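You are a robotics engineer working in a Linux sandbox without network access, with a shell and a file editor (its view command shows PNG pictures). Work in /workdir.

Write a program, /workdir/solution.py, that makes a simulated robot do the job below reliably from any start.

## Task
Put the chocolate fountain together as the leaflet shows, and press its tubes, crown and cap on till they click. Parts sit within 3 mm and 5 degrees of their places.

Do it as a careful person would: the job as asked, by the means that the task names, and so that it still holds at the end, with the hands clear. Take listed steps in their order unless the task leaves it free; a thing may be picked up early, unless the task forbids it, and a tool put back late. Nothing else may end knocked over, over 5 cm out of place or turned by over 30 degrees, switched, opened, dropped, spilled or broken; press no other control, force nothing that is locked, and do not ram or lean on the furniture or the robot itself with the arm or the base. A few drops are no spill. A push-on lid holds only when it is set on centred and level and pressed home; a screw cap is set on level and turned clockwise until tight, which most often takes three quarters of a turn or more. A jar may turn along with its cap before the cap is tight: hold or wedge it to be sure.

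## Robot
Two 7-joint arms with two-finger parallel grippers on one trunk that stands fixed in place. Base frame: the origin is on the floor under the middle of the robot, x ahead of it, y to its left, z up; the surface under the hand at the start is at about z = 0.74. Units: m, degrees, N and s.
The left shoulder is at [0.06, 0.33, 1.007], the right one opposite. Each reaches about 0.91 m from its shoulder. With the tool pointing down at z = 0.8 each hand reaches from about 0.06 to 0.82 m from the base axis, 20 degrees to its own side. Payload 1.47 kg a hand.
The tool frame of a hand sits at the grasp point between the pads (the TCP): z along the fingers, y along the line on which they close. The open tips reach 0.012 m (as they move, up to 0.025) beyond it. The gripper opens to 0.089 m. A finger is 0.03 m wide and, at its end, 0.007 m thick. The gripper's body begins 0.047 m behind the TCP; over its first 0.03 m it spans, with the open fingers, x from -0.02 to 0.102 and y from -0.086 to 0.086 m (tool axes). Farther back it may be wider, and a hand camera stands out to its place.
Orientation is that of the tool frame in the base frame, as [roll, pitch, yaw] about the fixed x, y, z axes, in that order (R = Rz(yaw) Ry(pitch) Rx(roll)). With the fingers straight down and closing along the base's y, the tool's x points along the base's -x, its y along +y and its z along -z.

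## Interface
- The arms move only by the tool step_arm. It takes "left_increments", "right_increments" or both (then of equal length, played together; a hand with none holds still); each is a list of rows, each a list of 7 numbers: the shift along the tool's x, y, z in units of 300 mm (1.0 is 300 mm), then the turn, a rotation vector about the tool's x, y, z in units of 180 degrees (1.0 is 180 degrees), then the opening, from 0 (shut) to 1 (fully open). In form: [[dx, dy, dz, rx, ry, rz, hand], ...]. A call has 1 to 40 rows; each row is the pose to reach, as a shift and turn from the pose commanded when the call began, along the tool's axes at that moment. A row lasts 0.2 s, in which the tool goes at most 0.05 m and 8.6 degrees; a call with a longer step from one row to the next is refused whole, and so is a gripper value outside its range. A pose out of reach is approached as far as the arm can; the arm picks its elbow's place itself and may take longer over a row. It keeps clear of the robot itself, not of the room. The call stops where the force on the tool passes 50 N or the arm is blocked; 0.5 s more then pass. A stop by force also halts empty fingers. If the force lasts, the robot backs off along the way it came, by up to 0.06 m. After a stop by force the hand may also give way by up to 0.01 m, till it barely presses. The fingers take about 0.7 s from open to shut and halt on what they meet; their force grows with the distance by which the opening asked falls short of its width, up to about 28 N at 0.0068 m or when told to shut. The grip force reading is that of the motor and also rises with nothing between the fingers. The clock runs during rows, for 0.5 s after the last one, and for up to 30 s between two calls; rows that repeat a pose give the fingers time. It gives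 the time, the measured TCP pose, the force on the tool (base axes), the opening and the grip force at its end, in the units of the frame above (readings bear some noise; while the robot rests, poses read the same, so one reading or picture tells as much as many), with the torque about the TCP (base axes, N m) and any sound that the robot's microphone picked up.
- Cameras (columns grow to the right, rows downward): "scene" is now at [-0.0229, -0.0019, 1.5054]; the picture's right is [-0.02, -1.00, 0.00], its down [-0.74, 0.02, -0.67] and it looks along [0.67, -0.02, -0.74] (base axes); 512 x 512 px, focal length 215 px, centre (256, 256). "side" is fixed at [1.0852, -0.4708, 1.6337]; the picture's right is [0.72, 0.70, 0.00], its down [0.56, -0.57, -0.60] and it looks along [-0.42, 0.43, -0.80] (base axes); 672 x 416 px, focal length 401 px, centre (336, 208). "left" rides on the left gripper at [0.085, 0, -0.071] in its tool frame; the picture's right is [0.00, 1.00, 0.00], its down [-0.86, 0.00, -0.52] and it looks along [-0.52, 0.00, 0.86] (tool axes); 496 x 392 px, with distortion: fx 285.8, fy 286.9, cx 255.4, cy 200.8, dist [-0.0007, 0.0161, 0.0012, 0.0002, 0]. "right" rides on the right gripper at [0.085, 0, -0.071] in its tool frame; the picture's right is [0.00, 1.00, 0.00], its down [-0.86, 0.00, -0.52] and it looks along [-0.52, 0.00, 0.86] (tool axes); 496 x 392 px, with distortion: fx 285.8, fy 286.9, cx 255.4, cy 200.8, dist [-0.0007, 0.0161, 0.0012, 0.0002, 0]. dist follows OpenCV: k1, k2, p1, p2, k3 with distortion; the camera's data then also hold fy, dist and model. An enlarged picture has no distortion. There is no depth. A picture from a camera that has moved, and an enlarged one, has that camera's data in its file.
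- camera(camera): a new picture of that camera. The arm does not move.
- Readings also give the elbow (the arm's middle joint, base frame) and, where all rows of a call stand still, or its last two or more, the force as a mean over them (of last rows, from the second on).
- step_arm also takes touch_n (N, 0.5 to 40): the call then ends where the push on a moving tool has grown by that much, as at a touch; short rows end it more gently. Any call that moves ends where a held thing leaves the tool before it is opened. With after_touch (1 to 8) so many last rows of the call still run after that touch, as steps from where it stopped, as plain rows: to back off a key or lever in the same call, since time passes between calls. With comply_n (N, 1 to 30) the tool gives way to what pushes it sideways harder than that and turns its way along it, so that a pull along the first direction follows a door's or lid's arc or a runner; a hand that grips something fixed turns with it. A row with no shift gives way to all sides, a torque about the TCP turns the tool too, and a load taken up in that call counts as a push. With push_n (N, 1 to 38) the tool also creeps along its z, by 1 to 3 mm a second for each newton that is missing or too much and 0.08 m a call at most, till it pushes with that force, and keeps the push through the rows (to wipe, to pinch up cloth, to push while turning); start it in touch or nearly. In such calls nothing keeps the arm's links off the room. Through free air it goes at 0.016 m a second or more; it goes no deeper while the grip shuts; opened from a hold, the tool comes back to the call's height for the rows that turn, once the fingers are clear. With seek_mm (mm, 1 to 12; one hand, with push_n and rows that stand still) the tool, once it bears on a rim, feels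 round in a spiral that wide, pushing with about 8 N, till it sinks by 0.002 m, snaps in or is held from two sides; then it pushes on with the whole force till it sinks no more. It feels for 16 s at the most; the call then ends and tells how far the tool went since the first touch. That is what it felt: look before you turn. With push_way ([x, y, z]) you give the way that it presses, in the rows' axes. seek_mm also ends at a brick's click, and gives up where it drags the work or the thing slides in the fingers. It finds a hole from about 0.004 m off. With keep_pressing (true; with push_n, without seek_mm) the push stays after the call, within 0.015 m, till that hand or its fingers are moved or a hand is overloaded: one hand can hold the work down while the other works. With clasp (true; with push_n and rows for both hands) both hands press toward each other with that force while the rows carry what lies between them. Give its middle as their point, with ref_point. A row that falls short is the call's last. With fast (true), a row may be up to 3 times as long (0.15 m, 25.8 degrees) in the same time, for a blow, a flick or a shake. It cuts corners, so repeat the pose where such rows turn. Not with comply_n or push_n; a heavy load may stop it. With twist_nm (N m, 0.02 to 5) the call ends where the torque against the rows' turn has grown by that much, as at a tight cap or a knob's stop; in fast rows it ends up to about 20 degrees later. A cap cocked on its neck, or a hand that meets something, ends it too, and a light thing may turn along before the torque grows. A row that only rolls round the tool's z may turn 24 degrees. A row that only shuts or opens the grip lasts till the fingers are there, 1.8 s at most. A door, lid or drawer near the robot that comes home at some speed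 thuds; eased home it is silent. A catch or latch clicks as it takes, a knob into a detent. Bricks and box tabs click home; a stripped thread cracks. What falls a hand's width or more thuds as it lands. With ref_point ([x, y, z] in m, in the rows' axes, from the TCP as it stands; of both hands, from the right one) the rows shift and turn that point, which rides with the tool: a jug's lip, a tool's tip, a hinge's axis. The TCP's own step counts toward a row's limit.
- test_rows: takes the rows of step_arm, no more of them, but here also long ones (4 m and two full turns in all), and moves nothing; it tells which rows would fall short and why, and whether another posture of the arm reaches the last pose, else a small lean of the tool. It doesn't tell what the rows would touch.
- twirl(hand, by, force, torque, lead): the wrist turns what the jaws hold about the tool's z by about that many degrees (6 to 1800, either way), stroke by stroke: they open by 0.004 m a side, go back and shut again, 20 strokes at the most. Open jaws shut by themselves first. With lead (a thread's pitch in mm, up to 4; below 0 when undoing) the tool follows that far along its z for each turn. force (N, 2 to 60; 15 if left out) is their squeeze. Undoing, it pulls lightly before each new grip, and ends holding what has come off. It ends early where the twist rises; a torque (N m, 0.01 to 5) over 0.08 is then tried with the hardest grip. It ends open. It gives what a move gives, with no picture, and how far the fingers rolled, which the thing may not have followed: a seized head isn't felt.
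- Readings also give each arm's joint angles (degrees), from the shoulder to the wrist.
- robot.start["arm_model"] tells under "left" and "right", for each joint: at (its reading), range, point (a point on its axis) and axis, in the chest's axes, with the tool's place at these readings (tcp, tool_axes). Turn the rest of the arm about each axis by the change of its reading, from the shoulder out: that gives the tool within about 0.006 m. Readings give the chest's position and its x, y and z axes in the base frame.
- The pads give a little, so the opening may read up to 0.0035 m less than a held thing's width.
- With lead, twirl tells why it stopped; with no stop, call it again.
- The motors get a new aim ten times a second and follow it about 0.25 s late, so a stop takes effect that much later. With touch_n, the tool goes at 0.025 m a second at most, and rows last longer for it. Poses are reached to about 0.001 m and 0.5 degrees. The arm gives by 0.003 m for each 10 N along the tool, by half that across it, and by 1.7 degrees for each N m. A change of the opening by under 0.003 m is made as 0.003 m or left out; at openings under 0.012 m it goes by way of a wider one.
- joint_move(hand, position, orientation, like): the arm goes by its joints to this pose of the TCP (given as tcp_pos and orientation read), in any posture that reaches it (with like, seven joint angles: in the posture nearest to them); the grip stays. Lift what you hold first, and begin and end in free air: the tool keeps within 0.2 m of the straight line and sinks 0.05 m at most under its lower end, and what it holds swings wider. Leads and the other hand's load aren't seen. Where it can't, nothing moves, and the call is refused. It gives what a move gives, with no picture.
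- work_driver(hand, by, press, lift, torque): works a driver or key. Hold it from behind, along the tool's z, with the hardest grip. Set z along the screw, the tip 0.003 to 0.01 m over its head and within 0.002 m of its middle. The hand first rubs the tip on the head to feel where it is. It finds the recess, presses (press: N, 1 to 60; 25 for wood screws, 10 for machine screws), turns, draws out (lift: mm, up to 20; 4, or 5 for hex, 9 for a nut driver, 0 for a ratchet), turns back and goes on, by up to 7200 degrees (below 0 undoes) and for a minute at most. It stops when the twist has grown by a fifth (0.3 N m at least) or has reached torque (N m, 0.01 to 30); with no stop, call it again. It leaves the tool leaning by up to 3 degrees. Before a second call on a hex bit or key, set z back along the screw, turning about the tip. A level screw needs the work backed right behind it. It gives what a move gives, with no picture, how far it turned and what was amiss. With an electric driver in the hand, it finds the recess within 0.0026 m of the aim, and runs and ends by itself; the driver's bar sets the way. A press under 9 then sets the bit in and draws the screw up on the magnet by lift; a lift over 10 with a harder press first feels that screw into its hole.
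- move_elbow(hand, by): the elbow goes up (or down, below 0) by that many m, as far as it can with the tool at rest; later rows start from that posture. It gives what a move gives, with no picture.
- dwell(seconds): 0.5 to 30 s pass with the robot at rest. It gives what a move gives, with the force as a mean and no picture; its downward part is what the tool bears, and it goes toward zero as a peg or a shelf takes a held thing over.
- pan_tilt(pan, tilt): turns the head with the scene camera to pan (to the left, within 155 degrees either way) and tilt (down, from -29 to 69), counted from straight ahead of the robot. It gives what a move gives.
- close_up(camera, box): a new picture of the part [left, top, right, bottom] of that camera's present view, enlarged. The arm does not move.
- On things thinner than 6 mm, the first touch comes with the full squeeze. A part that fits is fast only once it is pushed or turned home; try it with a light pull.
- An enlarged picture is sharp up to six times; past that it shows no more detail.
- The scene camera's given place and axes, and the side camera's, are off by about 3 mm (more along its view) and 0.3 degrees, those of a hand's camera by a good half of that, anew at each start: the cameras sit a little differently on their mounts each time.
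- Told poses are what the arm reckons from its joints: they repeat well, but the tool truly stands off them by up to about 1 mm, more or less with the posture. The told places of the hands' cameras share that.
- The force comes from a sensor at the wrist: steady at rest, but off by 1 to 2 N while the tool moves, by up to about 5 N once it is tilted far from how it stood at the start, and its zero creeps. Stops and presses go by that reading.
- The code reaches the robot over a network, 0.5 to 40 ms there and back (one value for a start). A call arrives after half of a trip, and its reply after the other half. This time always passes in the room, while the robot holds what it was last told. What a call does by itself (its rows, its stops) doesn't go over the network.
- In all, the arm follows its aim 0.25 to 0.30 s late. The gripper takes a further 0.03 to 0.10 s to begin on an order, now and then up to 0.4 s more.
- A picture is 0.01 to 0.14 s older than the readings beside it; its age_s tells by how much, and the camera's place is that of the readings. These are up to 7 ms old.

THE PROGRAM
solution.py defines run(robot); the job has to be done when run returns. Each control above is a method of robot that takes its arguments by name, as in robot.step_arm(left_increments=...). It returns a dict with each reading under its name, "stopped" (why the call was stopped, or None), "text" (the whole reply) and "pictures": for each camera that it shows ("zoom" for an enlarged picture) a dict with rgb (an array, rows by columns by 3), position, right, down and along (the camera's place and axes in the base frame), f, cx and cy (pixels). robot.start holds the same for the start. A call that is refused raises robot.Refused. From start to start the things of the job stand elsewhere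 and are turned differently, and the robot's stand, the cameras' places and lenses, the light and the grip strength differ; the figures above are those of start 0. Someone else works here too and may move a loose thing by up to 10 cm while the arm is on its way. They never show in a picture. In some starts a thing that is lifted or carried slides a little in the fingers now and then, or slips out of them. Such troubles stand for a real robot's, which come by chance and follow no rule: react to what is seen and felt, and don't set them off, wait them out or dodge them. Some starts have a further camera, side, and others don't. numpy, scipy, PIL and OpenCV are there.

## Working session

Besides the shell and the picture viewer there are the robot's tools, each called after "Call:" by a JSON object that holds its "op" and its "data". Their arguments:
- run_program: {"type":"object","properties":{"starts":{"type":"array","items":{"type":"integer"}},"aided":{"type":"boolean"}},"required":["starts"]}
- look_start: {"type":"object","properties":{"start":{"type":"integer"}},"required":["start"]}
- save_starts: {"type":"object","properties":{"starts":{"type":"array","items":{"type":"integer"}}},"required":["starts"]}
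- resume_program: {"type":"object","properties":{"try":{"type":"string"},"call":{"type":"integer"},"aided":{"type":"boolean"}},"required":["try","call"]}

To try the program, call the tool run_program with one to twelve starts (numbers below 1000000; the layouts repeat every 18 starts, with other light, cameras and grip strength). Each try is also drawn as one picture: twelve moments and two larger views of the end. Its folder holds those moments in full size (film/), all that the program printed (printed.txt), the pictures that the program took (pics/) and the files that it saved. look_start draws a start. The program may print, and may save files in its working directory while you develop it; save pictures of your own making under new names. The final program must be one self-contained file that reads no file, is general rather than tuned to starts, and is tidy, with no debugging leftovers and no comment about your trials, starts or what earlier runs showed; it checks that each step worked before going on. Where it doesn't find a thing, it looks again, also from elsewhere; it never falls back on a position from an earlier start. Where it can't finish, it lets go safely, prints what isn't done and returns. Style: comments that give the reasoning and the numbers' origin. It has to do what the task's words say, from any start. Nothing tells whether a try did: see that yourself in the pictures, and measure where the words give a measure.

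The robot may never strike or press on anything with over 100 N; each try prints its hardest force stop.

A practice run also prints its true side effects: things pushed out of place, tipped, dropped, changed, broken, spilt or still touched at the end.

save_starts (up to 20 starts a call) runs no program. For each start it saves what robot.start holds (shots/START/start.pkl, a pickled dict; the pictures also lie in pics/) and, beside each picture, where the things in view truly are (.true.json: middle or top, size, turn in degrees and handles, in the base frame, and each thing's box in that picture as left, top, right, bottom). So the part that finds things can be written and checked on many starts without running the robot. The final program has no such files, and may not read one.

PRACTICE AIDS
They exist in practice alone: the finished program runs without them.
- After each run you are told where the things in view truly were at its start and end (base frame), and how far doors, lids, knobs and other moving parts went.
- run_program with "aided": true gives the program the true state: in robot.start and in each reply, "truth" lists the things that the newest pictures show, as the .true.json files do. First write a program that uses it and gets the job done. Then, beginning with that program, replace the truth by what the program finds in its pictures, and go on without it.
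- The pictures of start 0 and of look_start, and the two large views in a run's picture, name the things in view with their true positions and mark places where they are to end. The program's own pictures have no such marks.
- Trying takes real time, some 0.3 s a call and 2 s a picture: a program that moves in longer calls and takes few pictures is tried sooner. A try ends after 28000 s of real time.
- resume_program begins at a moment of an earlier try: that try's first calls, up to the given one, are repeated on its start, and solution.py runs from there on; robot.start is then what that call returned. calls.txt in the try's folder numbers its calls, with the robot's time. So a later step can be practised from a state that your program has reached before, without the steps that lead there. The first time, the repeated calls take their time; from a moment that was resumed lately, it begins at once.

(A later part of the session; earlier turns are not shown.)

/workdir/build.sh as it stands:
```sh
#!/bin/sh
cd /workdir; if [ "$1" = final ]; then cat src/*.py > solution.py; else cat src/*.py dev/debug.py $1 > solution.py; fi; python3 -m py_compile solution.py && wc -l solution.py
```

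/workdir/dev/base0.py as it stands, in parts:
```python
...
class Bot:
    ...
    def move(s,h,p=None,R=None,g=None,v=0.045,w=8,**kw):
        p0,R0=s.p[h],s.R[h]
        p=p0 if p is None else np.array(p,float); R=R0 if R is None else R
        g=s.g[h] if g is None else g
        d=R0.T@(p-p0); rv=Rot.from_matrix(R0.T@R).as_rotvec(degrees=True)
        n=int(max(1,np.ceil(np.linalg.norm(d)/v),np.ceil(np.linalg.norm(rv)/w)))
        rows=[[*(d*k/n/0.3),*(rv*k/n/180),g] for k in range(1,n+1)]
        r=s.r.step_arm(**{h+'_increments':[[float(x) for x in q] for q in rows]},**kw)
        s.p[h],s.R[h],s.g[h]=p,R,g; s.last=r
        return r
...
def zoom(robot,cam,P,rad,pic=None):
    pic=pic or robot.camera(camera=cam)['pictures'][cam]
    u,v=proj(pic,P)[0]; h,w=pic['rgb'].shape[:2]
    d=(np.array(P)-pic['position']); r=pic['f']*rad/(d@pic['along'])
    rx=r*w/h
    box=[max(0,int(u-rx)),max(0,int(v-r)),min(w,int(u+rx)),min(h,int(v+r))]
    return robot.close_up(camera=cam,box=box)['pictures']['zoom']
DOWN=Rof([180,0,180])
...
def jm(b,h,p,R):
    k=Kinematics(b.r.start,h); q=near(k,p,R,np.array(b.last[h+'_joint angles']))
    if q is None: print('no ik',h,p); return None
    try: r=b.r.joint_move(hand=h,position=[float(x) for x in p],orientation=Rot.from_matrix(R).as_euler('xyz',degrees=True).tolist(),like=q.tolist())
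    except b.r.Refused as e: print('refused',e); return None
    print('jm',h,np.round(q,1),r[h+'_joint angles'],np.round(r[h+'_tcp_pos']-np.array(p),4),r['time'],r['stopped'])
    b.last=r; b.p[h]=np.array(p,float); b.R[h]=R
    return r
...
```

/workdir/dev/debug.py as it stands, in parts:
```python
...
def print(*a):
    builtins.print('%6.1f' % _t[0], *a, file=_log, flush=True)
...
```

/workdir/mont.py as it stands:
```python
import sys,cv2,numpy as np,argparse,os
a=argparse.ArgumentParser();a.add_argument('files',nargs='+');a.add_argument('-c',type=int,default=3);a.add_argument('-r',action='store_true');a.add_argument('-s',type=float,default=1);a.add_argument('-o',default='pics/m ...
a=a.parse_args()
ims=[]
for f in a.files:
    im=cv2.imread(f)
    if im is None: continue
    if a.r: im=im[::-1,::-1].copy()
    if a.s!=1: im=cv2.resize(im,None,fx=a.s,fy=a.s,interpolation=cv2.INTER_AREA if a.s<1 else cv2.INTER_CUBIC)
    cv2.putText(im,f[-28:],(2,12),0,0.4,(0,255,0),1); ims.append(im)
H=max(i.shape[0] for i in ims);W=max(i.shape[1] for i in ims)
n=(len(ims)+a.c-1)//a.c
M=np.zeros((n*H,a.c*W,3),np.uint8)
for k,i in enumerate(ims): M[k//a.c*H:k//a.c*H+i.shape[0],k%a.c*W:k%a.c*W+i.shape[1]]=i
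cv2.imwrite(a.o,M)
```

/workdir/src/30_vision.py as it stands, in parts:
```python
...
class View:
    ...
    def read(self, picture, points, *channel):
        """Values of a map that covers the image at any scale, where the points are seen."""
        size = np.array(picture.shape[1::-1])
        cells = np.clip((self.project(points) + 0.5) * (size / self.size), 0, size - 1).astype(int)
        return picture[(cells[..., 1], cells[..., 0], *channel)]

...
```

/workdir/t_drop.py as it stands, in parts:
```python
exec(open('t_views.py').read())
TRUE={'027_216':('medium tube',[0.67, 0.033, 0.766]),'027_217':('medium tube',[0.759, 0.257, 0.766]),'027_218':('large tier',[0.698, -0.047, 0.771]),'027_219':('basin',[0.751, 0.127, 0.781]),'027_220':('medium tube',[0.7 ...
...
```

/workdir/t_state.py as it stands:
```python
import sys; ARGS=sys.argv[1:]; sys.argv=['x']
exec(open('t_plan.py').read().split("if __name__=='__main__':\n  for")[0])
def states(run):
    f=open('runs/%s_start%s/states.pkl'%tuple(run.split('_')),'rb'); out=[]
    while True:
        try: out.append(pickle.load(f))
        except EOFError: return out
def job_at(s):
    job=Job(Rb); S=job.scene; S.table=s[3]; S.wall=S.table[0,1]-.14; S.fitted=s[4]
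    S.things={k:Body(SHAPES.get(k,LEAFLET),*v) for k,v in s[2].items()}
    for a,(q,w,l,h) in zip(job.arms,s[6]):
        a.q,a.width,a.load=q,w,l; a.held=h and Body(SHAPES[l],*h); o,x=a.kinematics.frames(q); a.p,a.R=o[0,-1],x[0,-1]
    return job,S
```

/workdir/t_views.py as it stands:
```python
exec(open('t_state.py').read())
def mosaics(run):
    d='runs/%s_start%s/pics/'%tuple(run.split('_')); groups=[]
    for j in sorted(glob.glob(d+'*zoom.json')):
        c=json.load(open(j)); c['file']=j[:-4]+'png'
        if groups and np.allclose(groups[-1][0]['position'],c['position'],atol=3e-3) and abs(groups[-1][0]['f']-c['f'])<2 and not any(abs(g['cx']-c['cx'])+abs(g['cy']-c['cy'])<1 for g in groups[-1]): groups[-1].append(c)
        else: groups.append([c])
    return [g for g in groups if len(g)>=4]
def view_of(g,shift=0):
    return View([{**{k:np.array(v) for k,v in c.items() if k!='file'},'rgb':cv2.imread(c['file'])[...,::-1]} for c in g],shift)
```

```bash
cd /workdir && ./build.sh final >/dev/null; grep "seek_mm" -B6 -A0 runs/036_start302/log.txt | cut -c1-170; grep -A16 "seek_mm" runs/036_start302/log.txt | grep '#' | cut -c1-170; echo; for r in 035_start301 036_start302 036_start308; do grep "'touch_n': 3" runs/$r/log.txt | grep stopped | sed -E 's/.*p \[[^ ]+ [^ ]+ ([^]]+)\] F \[([^]]+)\].*row ([0-9]+).*/z\1 F(\2) r\3;/' | tr '\n' ' '; echo; echo; done
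```

```text
  75.4   v15 fountain_error base share 0.00 n 11 shift [0.0 0.0 0.0] turn 0.0
  75.4   v16 fountain_error base share 0.08 n 16 shift [1.1 -3.4 -0.3] turn 0.0
  77.0 #50 step_ r [-0.0 1.0 8.2] {'touch_n': 5} p [507.7 -112.5 879.5] F [-0.1 0.3 -2.6] w 42.6  
  77.9 #51 step_ r [-0.0 -0.2 8.0] {'touch_n': 5} p [507.6 -112.4 871.8] F [-0.2 0.4 -2.7] w 42.6  
  79.8 #52 step_ r [-0.2 -0.2 26.3] {'touch_n': 3} p [507.3 -113.1 864.8] F [-0.1 0.4 -2.6] w 42.6  stopped in row 7 (right hand): the force on the tool changed by as muc
  80.7 #53 step_ r [-0.2 0.6 19.3] {'touch_n': 3} p [507.1 -113.0 864.7] F [-0.2 0.2 -2.8] w 42.6  stopped in row 2 (right hand): the force on the tool changed by as much
  91.5 #54 step_ r [0.0 0.0 0.0] {'push_n': 4, 'seek_mm': 4} p [506.3 -113.4 853.4] F [1.1 0.1 -1.2] w 42.6  the right tool went since the first touch: [-0.0007, -0.0003,
  91.5 #54 step_ r [0.0 0.0 0.0] {'push_n': 4, 'seek_mm': 4} p [506.3 -113.4 853.4] F [1.1 0.1 -1.2] w 42.6  the right tool went since the first touch: [-0.0007, -0.0003,
  93.2 #56 step_ r [0.0 0.0 0.0]  p [506.6 -113.1 853.6] F [0.0 0.5 0.0] w 55.1  
  94.8 #57 step_ r [-0.0 0.0 -100.0]  p [507.3 -112.8 953.5] F [-0.3 0.3 -0.4] w 55.1  
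  96.2 #59 step_ r [0.0 0.0 0.0]  p [507.4 -112.9 953.3] F [-0.2 0.4 0.0] w 30.0  
  98.0 #60 joint r dq 2  p [588.2 -188.9 987.8] F [0.0 0.4 -0.1] w 30.0 [9 17 11 92 -11 75 -82] 
  99.4 #61 joint r dq 1  p [669.7 -188.7 907.6] F [-0.2 0.2 0.2] w 30.0 [27 45 1 69 -43 86 -60] 
 100.3 #63 joint r dq 1  p [667.6 -189.4 907.8] F [-0.2 0.2 -0.1] w 30.0 [27 44 1 70 -43 85 -60] 
 103.3 #64 step_ r [-0.3 -0.0 59.9] {'touch_n': 5} p [674.1 -231.5 865.9] F [-0.1 0.5 -0.1] w 30.0  
 105.0 #66 step_ r [0.3 0.6 27.0] {'touch_n': 5} p [678.8 -250.1 846.4] F [0.0 0.3 0.1] w 30.0  
 106.0 #67 step_ r [0.0 -0.7 11.7] {'touch_n': 5} p [678.9 -258.5 837.8] F [-0.1 0.4 -0.2] w 30.0  

z852.8 F(-0.3 0.1 -2.0) r15; z935.0 F(-0.3 0.7 -0.4) r6; z919.0 F(-1.0 1.0 -0.3) r12; z918.2 F(-1.4 0.5 0.0) r3; z909.3 F(0.1 -0.3 0.8) r14; z926.1 F(0.3 -0.1 -1.1) r6; z918.4 F(0.3 -0.5 -1.0) r7; z914.4 F(0.6 -0.5 -0.6) r4; z968.7 F(0.1 -0.2 0.7) r13; z968.7 F(0.5 0.0 0.5) r16; z1005.5 F(0.4 -0.1 1.0) r14; z1016.9 F(0.5 -0.2 0.8) r17; z1048.9 F(0.5 -0.6 0.5) r14; z1066.2 F(0.2 0.1 0.5) r1; z1059.0 F(0.7 0.0 1.0) r12; z1093.5 F(0.2 -0.6 0.5) r1; 

z864.8 F(-0.1 0.4 -2.6) r7; z864.7 F(-0.2 0.2 -2.8) r2; z910.4 F(0.0 -0.5 -0.6) r21; z834.8 F(0.0 1.1 0.3) r3; z909.2 F(-0.3 0.4 0.0) r13; z909.1 F(0.3 0.3 0.0) r16; z968.1 F(0.6 -0.3 0.6) r14; z969.8 F(0.3 0.7 0.1) r16; z1004.5 F(-0.9 0.6 -0.1) r13; z1017.7 F(-0.1 0.4 0.2) r16; z1049.5 F(0.1 0.6 0.2) r12; z1062.8 F(0.1 0.3 0.8) r1; z1061.6 F(-1.2 -0.8 0.9) r12; z1089.9 F(0.2 0.5 -0.1) r1; 

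z853.8 F(0.2 0.2 -2.5) r14; z909.0 F(-0.2 -0.2 0.4) r24; z845.2 F(-0.3 -0.2 1.1) r3; z909.9 F(0.9 0.5 0.1) r13; z911.1 F(0.2 0.3 0.4) r17; z960.7 F(1.4 0.4 0.0) r12; z969.3 F(0.5 -0.3 0.5) r16; z1005.6 F(1.7 0.4 0.7) r12; z812.8 F(0.3 0.4 0.4) r3; z1017.7 F(0.8 0.9 0.5) r15; z807.1 F(0.2 0.4 0.4) r3; z1049.2 F(0.6 0.5 0.8) r13; z1062.3 F(0.2 0.1 1.0) r1; z1063.6 F(1.1 0.5 0.7) r11; z1089.2 F(0.6 -0.3 0.8) r1; 
```

```bash
cd /workdir && ./build.sh final && md5sum solution.py && awk 'length > 120' solution.py | wc -l && tail -3 solution.py
```

```text
1854 solution.py
1a18dd88c3d0a05fe1c7c5411c99d01b  solution.py
0
            print(f"Stopped: {reason}.")
    undone = [name for name in SEATS if name not in job.done]
    print(f"Not done: {', '.join(undone)}." if undone else "The fountain is together.")
```

Call:
{"op": "run_program", "data": {"starts": [309,310,311,312,313,314,315,316,317,318,319,320]}}

```text
start 309: the program ran to its end; ended at 610 s after 426 calls; force stops 0; side effects: none; picture: runs/037_start309/film.png
truly, at the start (base frame, m): fountain base middle [0.615, -0.019, 0.802], turned -92.0 degrees; fountain basin middle [0.556, 0.32, 0.758], turned 134.0 degrees; auger middle [0.708, -0.184, 0.873], turned -84.0 degrees; large tier middle [0.575, -0.2, 0.759], turned -90.0 degrees; medium tier middle [0.662, -0.432, 0.757], turned 95.0 degrees; small tier middle [0.805, -0.302, 0.756], turned 8.0 degrees; long tower tube middle [0.832, -0.109, 0.768], turned -59.0 degrees; medium tower tube middle [0.765, 0.226, 0.766], turned -118.0 degrees; short tower tube middle [0.746, 0.374, 0.762], turned 97.0 degrees; crown middle [0.431, -0.2, 0.756], turned 58.0 degrees; auger cap middle [0.689, 0.112, 0.749], turned 140.0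 degrees; auger stand middle [0.708, -0.184, 0.766], turned -84.0 degrees
truly, at the end (base frame, m): fountain base middle [0.615, -0.019, 0.802], turned -92.0 degrees; fountain basin middle [0.615, -0.02, 0.838], turned 84.0 degrees; auger middle [0.615, -0.019, 0.944], turned -36.0 degrees; large tier middle [0.615, -0.019, 0.877], turned -108.0 degrees; medium tier middle [0.616, -0.019, 0.937], turned 124.0 degrees; small tier middle [0.616, -0.02, 0.986], turned 37.0 degrees; long tower tube middle [0.615, -0.02, 0.87], turned -52.0 degrees; medium tower tube middle [0.615, -0.02, 0.934], turned -115.0 degrees; short tower tube middle [0.615, -0.02, 0.987], turned -140.0 degrees; crown middle [0.615, -0.02, 1.021], turned 16.0 degrees; auger cap middle [0.615, -0.019, 1.053], turned -124.0 degrees
The fountain is together.

start 310: the program ran to its end; ended at 577 s after 411 calls; force stops 0; side effects: none; picture: runs/037_start310/film.png
truly, at the start (base frame, m): fountain base middle [0.578, 0.032, 0.802], turned -87.0 degrees; fountain basin middle [0.494, 0.346, 0.758], turned 161.0 degrees; auger middle [0.702, -0.122, 0.873], turned -113.0 degrees; large tier middle [0.475, -0.172, 0.759], turned -107.0 degrees; medium tier middle [0.592, -0.362, 0.757], turned 86.0 degrees; small tier middle [0.851, -0.094, 0.756], turned 98.0 degrees; long tower tube middle [0.735, 0.233, 0.768], turned 84.0 degrees; medium tower tube middle [0.802, 0.059, 0.766], turned -44.0 degrees; short tower tube middle [0.673, 0.316, 0.762], turned -131.0 degrees; crown middle [0.623, -0.503, 0.756], turned 21.0 degrees; auger cap middle [0.433, 0.077, 0.749], turned 148.0 degrees
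truly, at the end (base frame, m): fountain base middle [0.578, 0.032, 0.802], turned -87.0 degrees; fountain basin middle [0.577, 0.033, 0.838], turned 122.0 degrees; auger middle [0.577, 0.032, 0.944], turned -73.0 degrees; large tier middle [0.578, 0.032, 0.877], turned -64.0 degrees; medium tier middle [0.577, 0.032, 0.937], turned 144.0 degrees; small tier middle [0.577, 0.033, 0.986], turned 149.0 degrees; long tower tube middle [0.577, 0.033, 0.87], turned 68.0 degrees; medium tower tube middle [0.577, 0.033, 0.934], turned 68.0 degrees; short tower tube middle [0.577, 0.033, 0.987], turned 56.0 degrees; crown middle [0.577, 0.033, 1.021], turned 80.0 degrees; auger cap middle [0.577, 0.032, 1.053], turned -80.0 degrees
The fountain is together.

start 311: the program ran to its end; ended at 638 s after 454 calls; force stops 0; side effects: none; picture: runs/037_start311/film.png
truly, at the start (base frame, m): fountain base middle [0.543, 0.058, 0.802], turned -89.0 degrees; fountain basin middle [0.515, 0.285, 0.758], turned 110.0 degrees; auger middle [0.709, -0.112, 0.873], turned -119.0 degrees; large tier middle [0.389, -0.14, 0.759], turned 39.0 degrees; medium tier middle [0.404, -0.354, 0.757], turned 9.0 degrees; small tier middle [0.803, -0.283, 0.756], turned 167.0 degrees; long tower tube middle [0.697, 0.121, 0.768], turned 78.0 degrees; medium tower tube middle [0.72, -0.001, 0.766], turned -20.0 degrees; short tower tube middle [0.747, 0.311, 0.762], turned -3.0 degrees; crown middle [0.599, -0.147, 0.756], turned 100.0 degrees; auger cap middle [0.685, 0.192, 0.749], turned 96.0 degrees
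truly, at the end (base frame, m): fountain base middle [0.543, 0.058, 0.802], turned -89.0 degrees; fountain basin middle [0.543, 0.059, 0.838], turned 90.0 degrees; auger middle [0.543, 0.058, 0.944], turned -81.0 degrees; large tier middle [0.543, 0.059, 0.877], turned 89.0 degrees; medium tier middle [0.543, 0.059, 0.937], turned 103.0 degrees; small tier middle [0.542, 0.059, 0.986], turned 177.0 degrees; long tower tube middle [0.543, 0.059, 0.87], turned 165.0 degrees; medium tower tube middle [0.543, 0.059, 0.934], turned 27.0 degrees; short tower tube middle [0.543, 0.059, 0.987], turned 13.0 degrees; crown middle [0.543, 0.059, 1.021], turned 139.0 degrees; auger cap middle [0.543, 0.058, 1.053], turned -130.0 degrees
The fountain is together.

start 312: the program ran to its end; ended at 667 s after 442 calls; force stops 0; side effects: none; picture: runs/037_start312/film.png
truly, at the start (base frame, m): fountain base middle [0.565, 0.079, 0.802], turned -91.0 degrees; fountain basin middle [0.461, 0.346, 0.758], turned -179.0 degrees; auger middle [0.628, -0.097, 0.873], turned -107.0 degrees; large tier middle [0.373, -0.055, 0.759], turned 65.0 degrees; medium tier middle [0.593, -0.237, 0.757], turned 72.0 degrees; small tier middle [0.841, -0.181, 0.756], turned -31.0 degrees; long tower tube middle [0.723, 0.092, 0.768], turned 150.0 degrees; medium tower tube middle [0.635, 0.368, 0.766], turned -68.0 degrees; short tower tube middle [0.615, 0.259, 0.762], turned -143.0 degrees; crown middle [0.667, -0.38, 0.756], turned -123.0 degrees; auger cap middle [0.437, 0.127, 0.749], turned -67.0 degrees; auger stand middle [0.628, -0.097, 0.766], turned -107.0 degrees
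truly, at the end (base frame, m): fountain base middle [0.565, 0.079, 0.802], turned -91.0 degrees; fountain basin middle [0.565, 0.079, 0.838], turned 151.0 degrees; auger middle [0.565, 0.079, 0.944], turned -80.0 degrees; large tier middle [0.565, 0.079, 0.877], turned 115.0 degrees; medium tier middle [0.565, 0.079, 0.937], turned 122.0 degrees; small tier middle [0.565, 0.079, 0.986], turned -24.0 degrees; long tower tube middle [0.565, 0.079, 0.87], turned -105.0 degrees; medium tower tube middle [0.565, 0.079, 0.934], turned -149.0 degrees; short tower tube middle [0.565, 0.079, 0.987], turned 84.0 degrees; crown middle [0.565, 0.079, 1.021], turned -54.0 degrees; auger cap middle [0.565, 0.079, 1.053], turned -94.0 degrees
The fountain is together.

start 313: the program ran to its end; ended at 534 s after 386 calls; force stops 0; side effects: none; picture: runs/037_start313/film.png
truly, at the start (base frame, m): fountain base middle [0.422, 0.047, 0.802], turned 89.0 degrees; fountain basin middle [0.537, 0.282, 0.758], turned 83.0 degrees; auger middle [0.598, -0.125, 0.873], turned -127.0 degrees; large tier middle [0.347, -0.244, 0.759], turned 176.0 degrees; medium tier middle [0.437, -0.436, 0.757], turned -114.0 degrees; small tier middle [0.762, -0.094, 0.756], turned 68.0 degrees; long tower tube middle [0.613, 0.055, 0.768], turned 154.0 degrees; medium tower tube middle [0.719, 0.173, 0.766], turned 7.0 degrees; short tower tube middle [0.738, 0.378, 0.762], turned 59.0 degrees; crown middle [0.712, -0.406, 0.756], turned -69.0 degrees; auger cap middle [0.507, -0.099, 0.749], turned 16.0 degrees; auger stand middle [0.598, -0.125, 0.766], turned -127.0 degrees
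truly, at the end (base frame, m): fountain base middle [0.422, 0.047, 0.802], turned 89.0 degrees; fountain basin middle [0.422, 0.048, 0.838], turned 33.0 degrees; auger middle [0.422, 0.047, 0.944], turned -155.0 degrees; large tier middle [0.423, 0.047, 0.877], turned 157.0 degrees; medium tier middle [0.423, 0.047, 0.937], turned -84.0 degrees; small tier middle [0.422, 0.047, 0.986], turned 123.0 degrees; long tower tube middle [0.422, 0.048, 0.87], turned -58.0 degrees; medium tower tube middle [0.422, 0.048, 0.934], turned 50.0 degrees; short tower tube middle [0.422, 0.048, 0.987], turned 87.0 degrees; crown middle [0.422, 0.048, 1.021], turned -18.0 degrees; auger cap middle [0.422, 0.047, 1.053], turned -91.0 degrees
The fountain is together.

start 314: the program ran to its end; ended at 532 s after 409 calls; force stops 0; side effects: none; picture: runs/037_start314/film.png
truly, at the start (base frame, m): fountain base middle [0.514, 0.071, 0.802], turned 173.0 degrees; fountain basin middle [0.518, 0.308, 0.758], turned 166.0 degrees; auger middle [0.725, -0.083, 0.873], turned -66.0 degrees; large tier middle [0.531, -0.131, 0.759], turned 15.0 degrees; medium tier middle [0.539, -0.322, 0.757], turned -89.0 degrees; small tier middle [0.884, -0.172, 0.756], turned -22.0 degrees; long tower tube middle [0.696, 0.15, 0.768], turned -84.0 degrees; medium tower tube middle [0.852, -0.026, 0.766], turned 106.0 degrees; short tower tube middle [0.693, 0.034, 0.762], turned -60.0 degrees; crown middle [0.694, -0.31, 0.756], turned 10.0 degrees; auger cap middle [0.677, 0.237, 0.749], turned -161.0 degrees
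truly, at the end (base frame, m): fountain base middle [0.514, 0.071, 0.802], turned 173.0 degrees; fountain basin middle [0.514, 0.07, 0.838], turned 126.0 degrees; auger middle [0.514, 0.07, 0.944], turned -6.0 degrees; large tier middle [0.514, 0.07, 0.877], turned 50.0 degrees; medium tier middle [0.514, 0.07, 0.937], turned -89.0 degrees; small tier middle [0.514, 0.07, 0.986], turned -62.0 degrees; long tower tube middle [0.514, 0.07, 0.87], turned -120.0 degrees; medium tower tube middle [0.514, 0.07, 0.934], turned -91.0 degrees; short tower tube middle [0.514, 0.07, 0.987], turned -75.0 degrees; crown middle [0.514, 0.07, 1.021], turned 60.0 degrees; auger cap middle [0.514, 0.07, 1.053], turned 70.0 degrees
The fountain is together.

start 315: the program ran to its end; ended at 684 s after 467 calls; force stops 0; side effects: none; picture: runs/037_start315/film.png
truly, at the start (base frame, m): fountain base middle [0.688, -0.09, 0.802], turned 98.0 degrees; fountain basin middle [0.508, 0.22, 0.758], turned -170.0 degrees; auger middle [0.728, -0.265, 0.873], turned -86.0 degrees; large tier middle [0.336, -0.166, 0.759], turned -142.0 degrees; medium tier middle [0.351, -0.446, 0.757], turned -161.0 degrees; small tier middle [0.826, -0.557, 0.756], turned -9.0 degrees; long tower tube middle [0.474, 0.035, 0.768], turned 168.0 degrees; medium tower tube middle [0.511, -0.125, 0.766], turned -135.0 degrees; short tower tube middle [0.73, 0.286, 0.762], turned -92.0 degrees; crown middle [0.584, -0.433, 0.756], turned 31.0 degrees; auger cap middle [0.636, 0.027, 0.749], turned -91.0 degrees
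truly, at the end (base frame, m): fountain base middle [0.688, -0.09, 0.802], turned 98.0 degrees; fountain basin middle [0.688, -0.09, 0.838], turned 150.0 degrees; auger middle [0.688, -0.09, 0.944], turned -76.0 degrees; large tier middle [0.688, -0.089, 0.877], turned -119.0 degrees; medium tier middle [0.688, -0.09, 0.937], turned -63.0 degrees; small tier middle [0.688, -0.09, 0.986], turned 11.0 degrees; long tower tube middle [0.688, -0.09, 0.87], turned -175.0 degrees; medium tower tube middle [0.688, -0.09, 0.934], turned -160.0 degrees; short tower tube middle [0.688, -0.09, 0.987], turned 67.0 degrees; crown middle [0.688, -0.09, 1.021], turned 92.0 degrees; auger cap middle [0.688, -0.09, 1.053], turned -99.0 degrees
The fountain is together.

start 316: the program ran to its end; ended at 592 s after 437 calls; force stops 0; side effects: none; picture: runs/037_start316/film.png
truly, at the start (base frame, m): fountain base middle [0.409, 0.061, 0.802], turned -78.0 degrees; fountain basin middle [0.51, 0.291, 0.758], turned 178.0 degrees; auger middle [0.745, -0.138, 0.873], turned -83.0 degrees; large tier middle [0.728, -0.288, 0.759], turned -87.0 degrees; medium tier middle [0.528, -0.292, 0.757], turned -29.0 degrees; small tier middle [0.607, 0.099, 0.756], turned -75.0 degrees; long tower tube middle [0.556, -0.053, 0.768], turned -178.0 degrees; medium tower tube middle [0.683, 0.368, 0.766], turned -109.0 degrees; short tower tube middle [0.751, 0.272, 0.762], turned 43.0 degrees; crown middle [0.711, -0.478, 0.756], turned 68.0 degrees; auger cap middle [0.538, -0.13, 0.749], turned -161.0 degrees
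truly, at the end (base frame, m): fountain base middle [0.409, 0.061, 0.802], turned -78.0 degrees; fountain basin middle [0.41, 0.061, 0.838], turned 117.0 degrees; auger middle [0.409, 0.061, 0.944], turned -86.0 degrees; large tier middle [0.409, 0.061, 0.877], turned 115.0 degrees; medium tier middle [0.409, 0.061, 0.937], turned 0.0 degrees; small tier middle [0.41, 0.061, 0.986], turned -77.0 degrees; long tower tube middle [0.41, 0.061, 0.87], turned -48.0 degrees; medium tower tube middle [0.41, 0.061, 0.934], turned 63.0 degrees; short tower tube middle [0.41, 0.061, 0.987], turned 30.0 degrees; crown middle [0.41, 0.061, 1.021], turned 146.0 degrees; auger cap middle [0.409, 0.061, 1.053], turned -49.0 degrees
The fountain is together.

start 317: the program ran to its end; ended at 638 s after 443 calls; force stops 0; side effects: none; picture: runs/037_start317/film.png
truly, at the start (base frame, m): fountain base middle [0.606, 0.114, 0.802], turned -89.0 degrees; fountain basin middle [0.587, 0.451, 0.758], turned 180.0 degrees; auger middle [0.69, -0.087, 0.873], turned -78.0 degrees; large tier middle [0.415, -0.099, 0.759], turned 119.0 degrees; medium tier middle [0.443, -0.303, 0.757], turned -147.0 degrees; small tier middle [0.739, -0.211, 0.756], turned -3.0 degrees; long tower tube middle [0.816, 0.045, 0.768], turned 25.0 degrees; medium tower tube middle [0.775, 0.288, 0.766], turned 103.0 degrees; short tower tube middle [0.685, 0.266, 0.762], turned -55.0 degrees; crown middle [0.605, -0.331, 0.756], turned 36.0 degrees; auger cap middle [0.49, 0.112, 0.749], turned -140.0 degrees
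truly, at the end (base frame, m): fountain base middle [0.606, 0.114, 0.802], turned -89.0 degrees; fountain basin middle [0.605, 0.115, 0.838], turned 140.0 degrees; auger middle [0.606, 0.114, 0.944], turned -38.0 degrees; large tier middle [0.605, 0.115, 0.877], turned 169.0 degrees; medium tier middle [0.605, 0.115, 0.937], turned -117.0 degrees; small tier middle [0.605, 0.115, 0.986], turned 43.0 degrees; long tower tube middle [0.605, 0.115, 0.87], turned 172.0 degrees; medium tower tube middle [0.605, 0.115, 0.934], turned 55.0 degrees; short tower tube middle [0.605, 0.115, 0.987], turned 35.0 degrees; crown middle [0.605, 0.115, 1.021], turned 106.0 degrees; auger cap middle [0.606, 0.114, 1.053], turned 73.0 degrees
The fountain is together.

start 318: the program ran to its end; ended at 652 s after 492 calls; force stops 0; side effects: none; picture: runs/037_start318/film.png
truly, at the start (base frame, m): fountain base middle [0.64, -0.1, 0.802], turned -90.0 degrees; fountain basin middle [0.508, 0.147, 0.758], turned -75.0 degrees; auger middle [0.711, -0.252, 0.873], turned -74.0 degrees; large tier middle [0.502, -0.319, 0.759], turned 176.0 degrees; medium tier middle [0.492, -0.541, 0.757], turned -169.0 degrees; small tier middle [0.85, -0.28, 0.756], turned 11.0 degrees; long tower tube middle [0.782, -0.106, 0.768], turned -101.0 degrees; medium tower tube middle [0.733, 0.083, 0.766], turned -53.0 degrees; short tower tube middle [0.769, 0.238, 0.762], turned 9.0 degrees; crown middle [0.636, -0.535, 0.756], turned 150.0 degrees; auger cap middle [0.489, -0.078, 0.749], turned 128.0 degrees
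truly, at the end (base frame, m): fountain base middle [0.64, -0.1, 0.802], turned -90.0 degrees; fountain basin middle [0.639, -0.1, 0.838], turned -106.0 degrees; auger middle [0.64, -0.1, 0.944], turned -55.0 degrees; large tier middle [0.639, -0.1, 0.877], turned -156.0 degrees; medium tier middle [0.639, -0.1, 0.937], turned -132.0 degrees; small tier middle [0.64, -0.1, 0.986], turned 41.0 degrees; long tower tube middle [0.639, -0.1, 0.87], turned -156.0 degrees; medium tower tube middle [0.639, -0.1, 0.934], turned -158.0 degrees; short tower tube middle [0.639, -0.1, 0.987], turned -2.0 degrees; crown middle [0.639, -0.1, 1.021], turned -169.0 degrees; auger cap middle [0.64, -0.1, 1.053], turned -99.0 degrees
The fountain is together.

start 319: the program ran to its end; ended at 501 s after 382 calls; force stops 0; side effects: none; picture: runs/037_start319/film.png
truly, at the start (base frame, m): fountain base middle [0.7, 0.065, 0.802], turned -87.0 degrees; fountain basin middle [0.531, 0.325, 0.758], turned -95.0 degrees; auger middle [0.783, -0.108, 0.873], turned -105.0 degrees; large tier middle [0.47, -0.045, 0.759], turned 71.0 degrees; medium tier middle [0.404, -0.385, 0.757], turned 51.0 degrees; small tier middle [0.677, -0.224, 0.756], turned -89.0 degrees; long tower tube middle [0.729, 0.202, 0.782], turned -102.0 degrees; medium tower tube middle [0.748, 0.295, 0.776], turned -101.0 degrees; short tower tube middle [0.711, 0.418, 0.762], turned 27.0 degrees; crown middle [0.634, -0.094, 0.756], turned 161.0 degrees; auger cap middle [0.51, 0.121, 0.749], turned -20.0 degrees
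truly, at the end (base frame, m): fountain base middle [0.7, 0.065, 0.802], turned -87.0 degrees; fountain basin middle [0.7, 0.065, 0.838], turned -105.0 degrees; auger middle [0.7, 0.065, 0.944], turned -94.0 degrees; large tier middle [0.7, 0.066, 0.877], turned 102.0 degrees; medium tier middle [0.7, 0.065, 0.937], turned 80.0 degrees; small tier middle [0.7, 0.065, 0.986], turned -49.0 degrees; long tower tube middle [0.7, 0.065, 0.87], turned -86.0 degrees; medium tower tube middle [0.7, 0.065, 0.934], turned -117.0 degrees; short tower tube middle [0.7, 0.065, 0.987], turned -116.0 degrees; crown middle [0.7, 0.065, 1.021], turned 163.0 degrees; auger cap middle [0.7, 0.065, 1.053], turned 130.0 degrees
The fountain is together.

start 320: the program ran to its end; ended at 545 s after 405 calls; force stops 0; side effects: none; picture: runs/037_start320/film.png
truly, at the start (base frame, m): fountain base middle [0.511, -0.115, 0.802], turned 5.0 degrees; fountain basin middle [0.419, 0.133, 0.758], turned -139.0 degrees; auger middle [0.681, -0.265, 0.873], turned -70.0 degrees; large tier middle [0.499, -0.3, 0.759], turned 9.0 degrees; medium tier middle [0.417, -0.486, 0.757], turned -163.0 degrees; small tier middle [0.797, -0.186, 0.756], turned 2.0 degrees; long tower tube middle [0.755, -0.019, 0.768], turned 163.0 degrees; medium tower tube middle [0.648, -0.014, 0.766], turned -78.0 degrees; short tower tube middle [0.715, 0.233, 0.762], turned -127.0 degrees; crown middle [0.707, -0.405, 0.756], turned -93.0 degrees; auger cap middle [0.643, 0.066, 0.749], turned 100.0 degrees
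truly, at the end (base frame, m): fountain base middle [0.511, -0.115, 0.802], turned 5.0 degrees; fountain basin middle [0.511, -0.115, 0.838], turned 171.0 degrees; auger middle [0.511, -0.115, 0.944], turned -61.0 degrees; large tier middle [0.511, -0.115, 0.877], turned 19.0 degrees; medium tier middle [0.511, -0.115, 0.937], turned -133.0 degrees; small tier middle [0.511, -0.116, 0.986], turned 47.0 degrees; long tower tube middle [0.511, -0.115, 0.87], turned -101.0 degrees; medium tower tube middle [0.511, -0.115, 0.934], turned 79.0 degrees; short tower tube middle [0.511, -0.115, 0.987], turned 19.0 degrees; crown middle [0.511, -0.115, 1.021], turned -53.0 degrees; auger cap middle [0.511, -0.115, 1.053], turned 170.0 degrees
The fountain is together.
```

```bash
cd /workdir && cat > t_rec.py <<'EOF'
exec(open('t_views.py').read())
files=[]
for run in ARGS:
    d='runs/%s_start%s/'%tuple(run.split('_')); M=[m for m in mosaics(run) if len(m)>=6]
    allp=sorted(glob.glob(d+'pics/*zoom.png'))
    calls=[l.split() for l in open(d+'calls.txt') if l[0].isdigit()]
    cu=[i for i,c in enumerate(calls) if c[-1]=='close_up']
    print(run,'extra surveys',len(M)-1)
    for m in M[1:]:
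        k=allp.index(m[0]['file']); i=cu[k]
        print('    at',calls[i][1],'s:',''.join({'close_up':'c','step_arm':'s','joint_move':'J'}.get(c[-1],'?') for c in calls[i-26:i]),allp[k-1][-12:])
        files.append(allp[k-1])
open('pics/rec.txt','w').write(' '.join(files))
EOF
python3 t_rec.py $(for s in $(seq 309 320); do echo 037_$s; done) && python3 mont.py -c 5 -s 0.5 $(cat pics/rec.txt)
```

```text
037_309 extra surveys 0
037_310 extra surveys 0
037_311 extra surveys 2
    at 169.5 s: sssscsJJJJccJscssssssssJJJ 106_zoom.png
    at 367.8 s: sssscsJJJJcJscssssssssJJJJ 257_zoom.png
037_312 extra surveys 0
037_313 extra surveys 0
037_314 extra surveys 1
    at 186.6 s: ssssssssssssscsJcJscssJJJJ 150_zoom.png
037_315 extra surveys 1
    at 305.1 s: sssscJJJsJJcJscsssscJsssJJ 239_zoom.png
037_316 extra surveys 2
    at 295.4 s: sssssscJJsJJcJscssssssssJJ 226_zoom.png
    at 321.7 s: JccccccccsJJcJscssssssssJJ 252_zoom.png
037_317 extra surveys 1
    at 477.0 s: sssssssscJJJsJJJccJscssJJJ 335_zoom.png
037_318 extra surveys 2
    at 93.4 s: JJcJJcsJJJcJscsssscJsssJJJ 058_zoom.png
    at 371.2 s: sssscJJJsJJcJscsssscJsssJJ 293_zoom.png
037_319 extra surveys 0
037_320 extra surveys 1
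    at 380.8 s: sssssssscJJJsJJJccJscssJJJ 300_zoom.png
```

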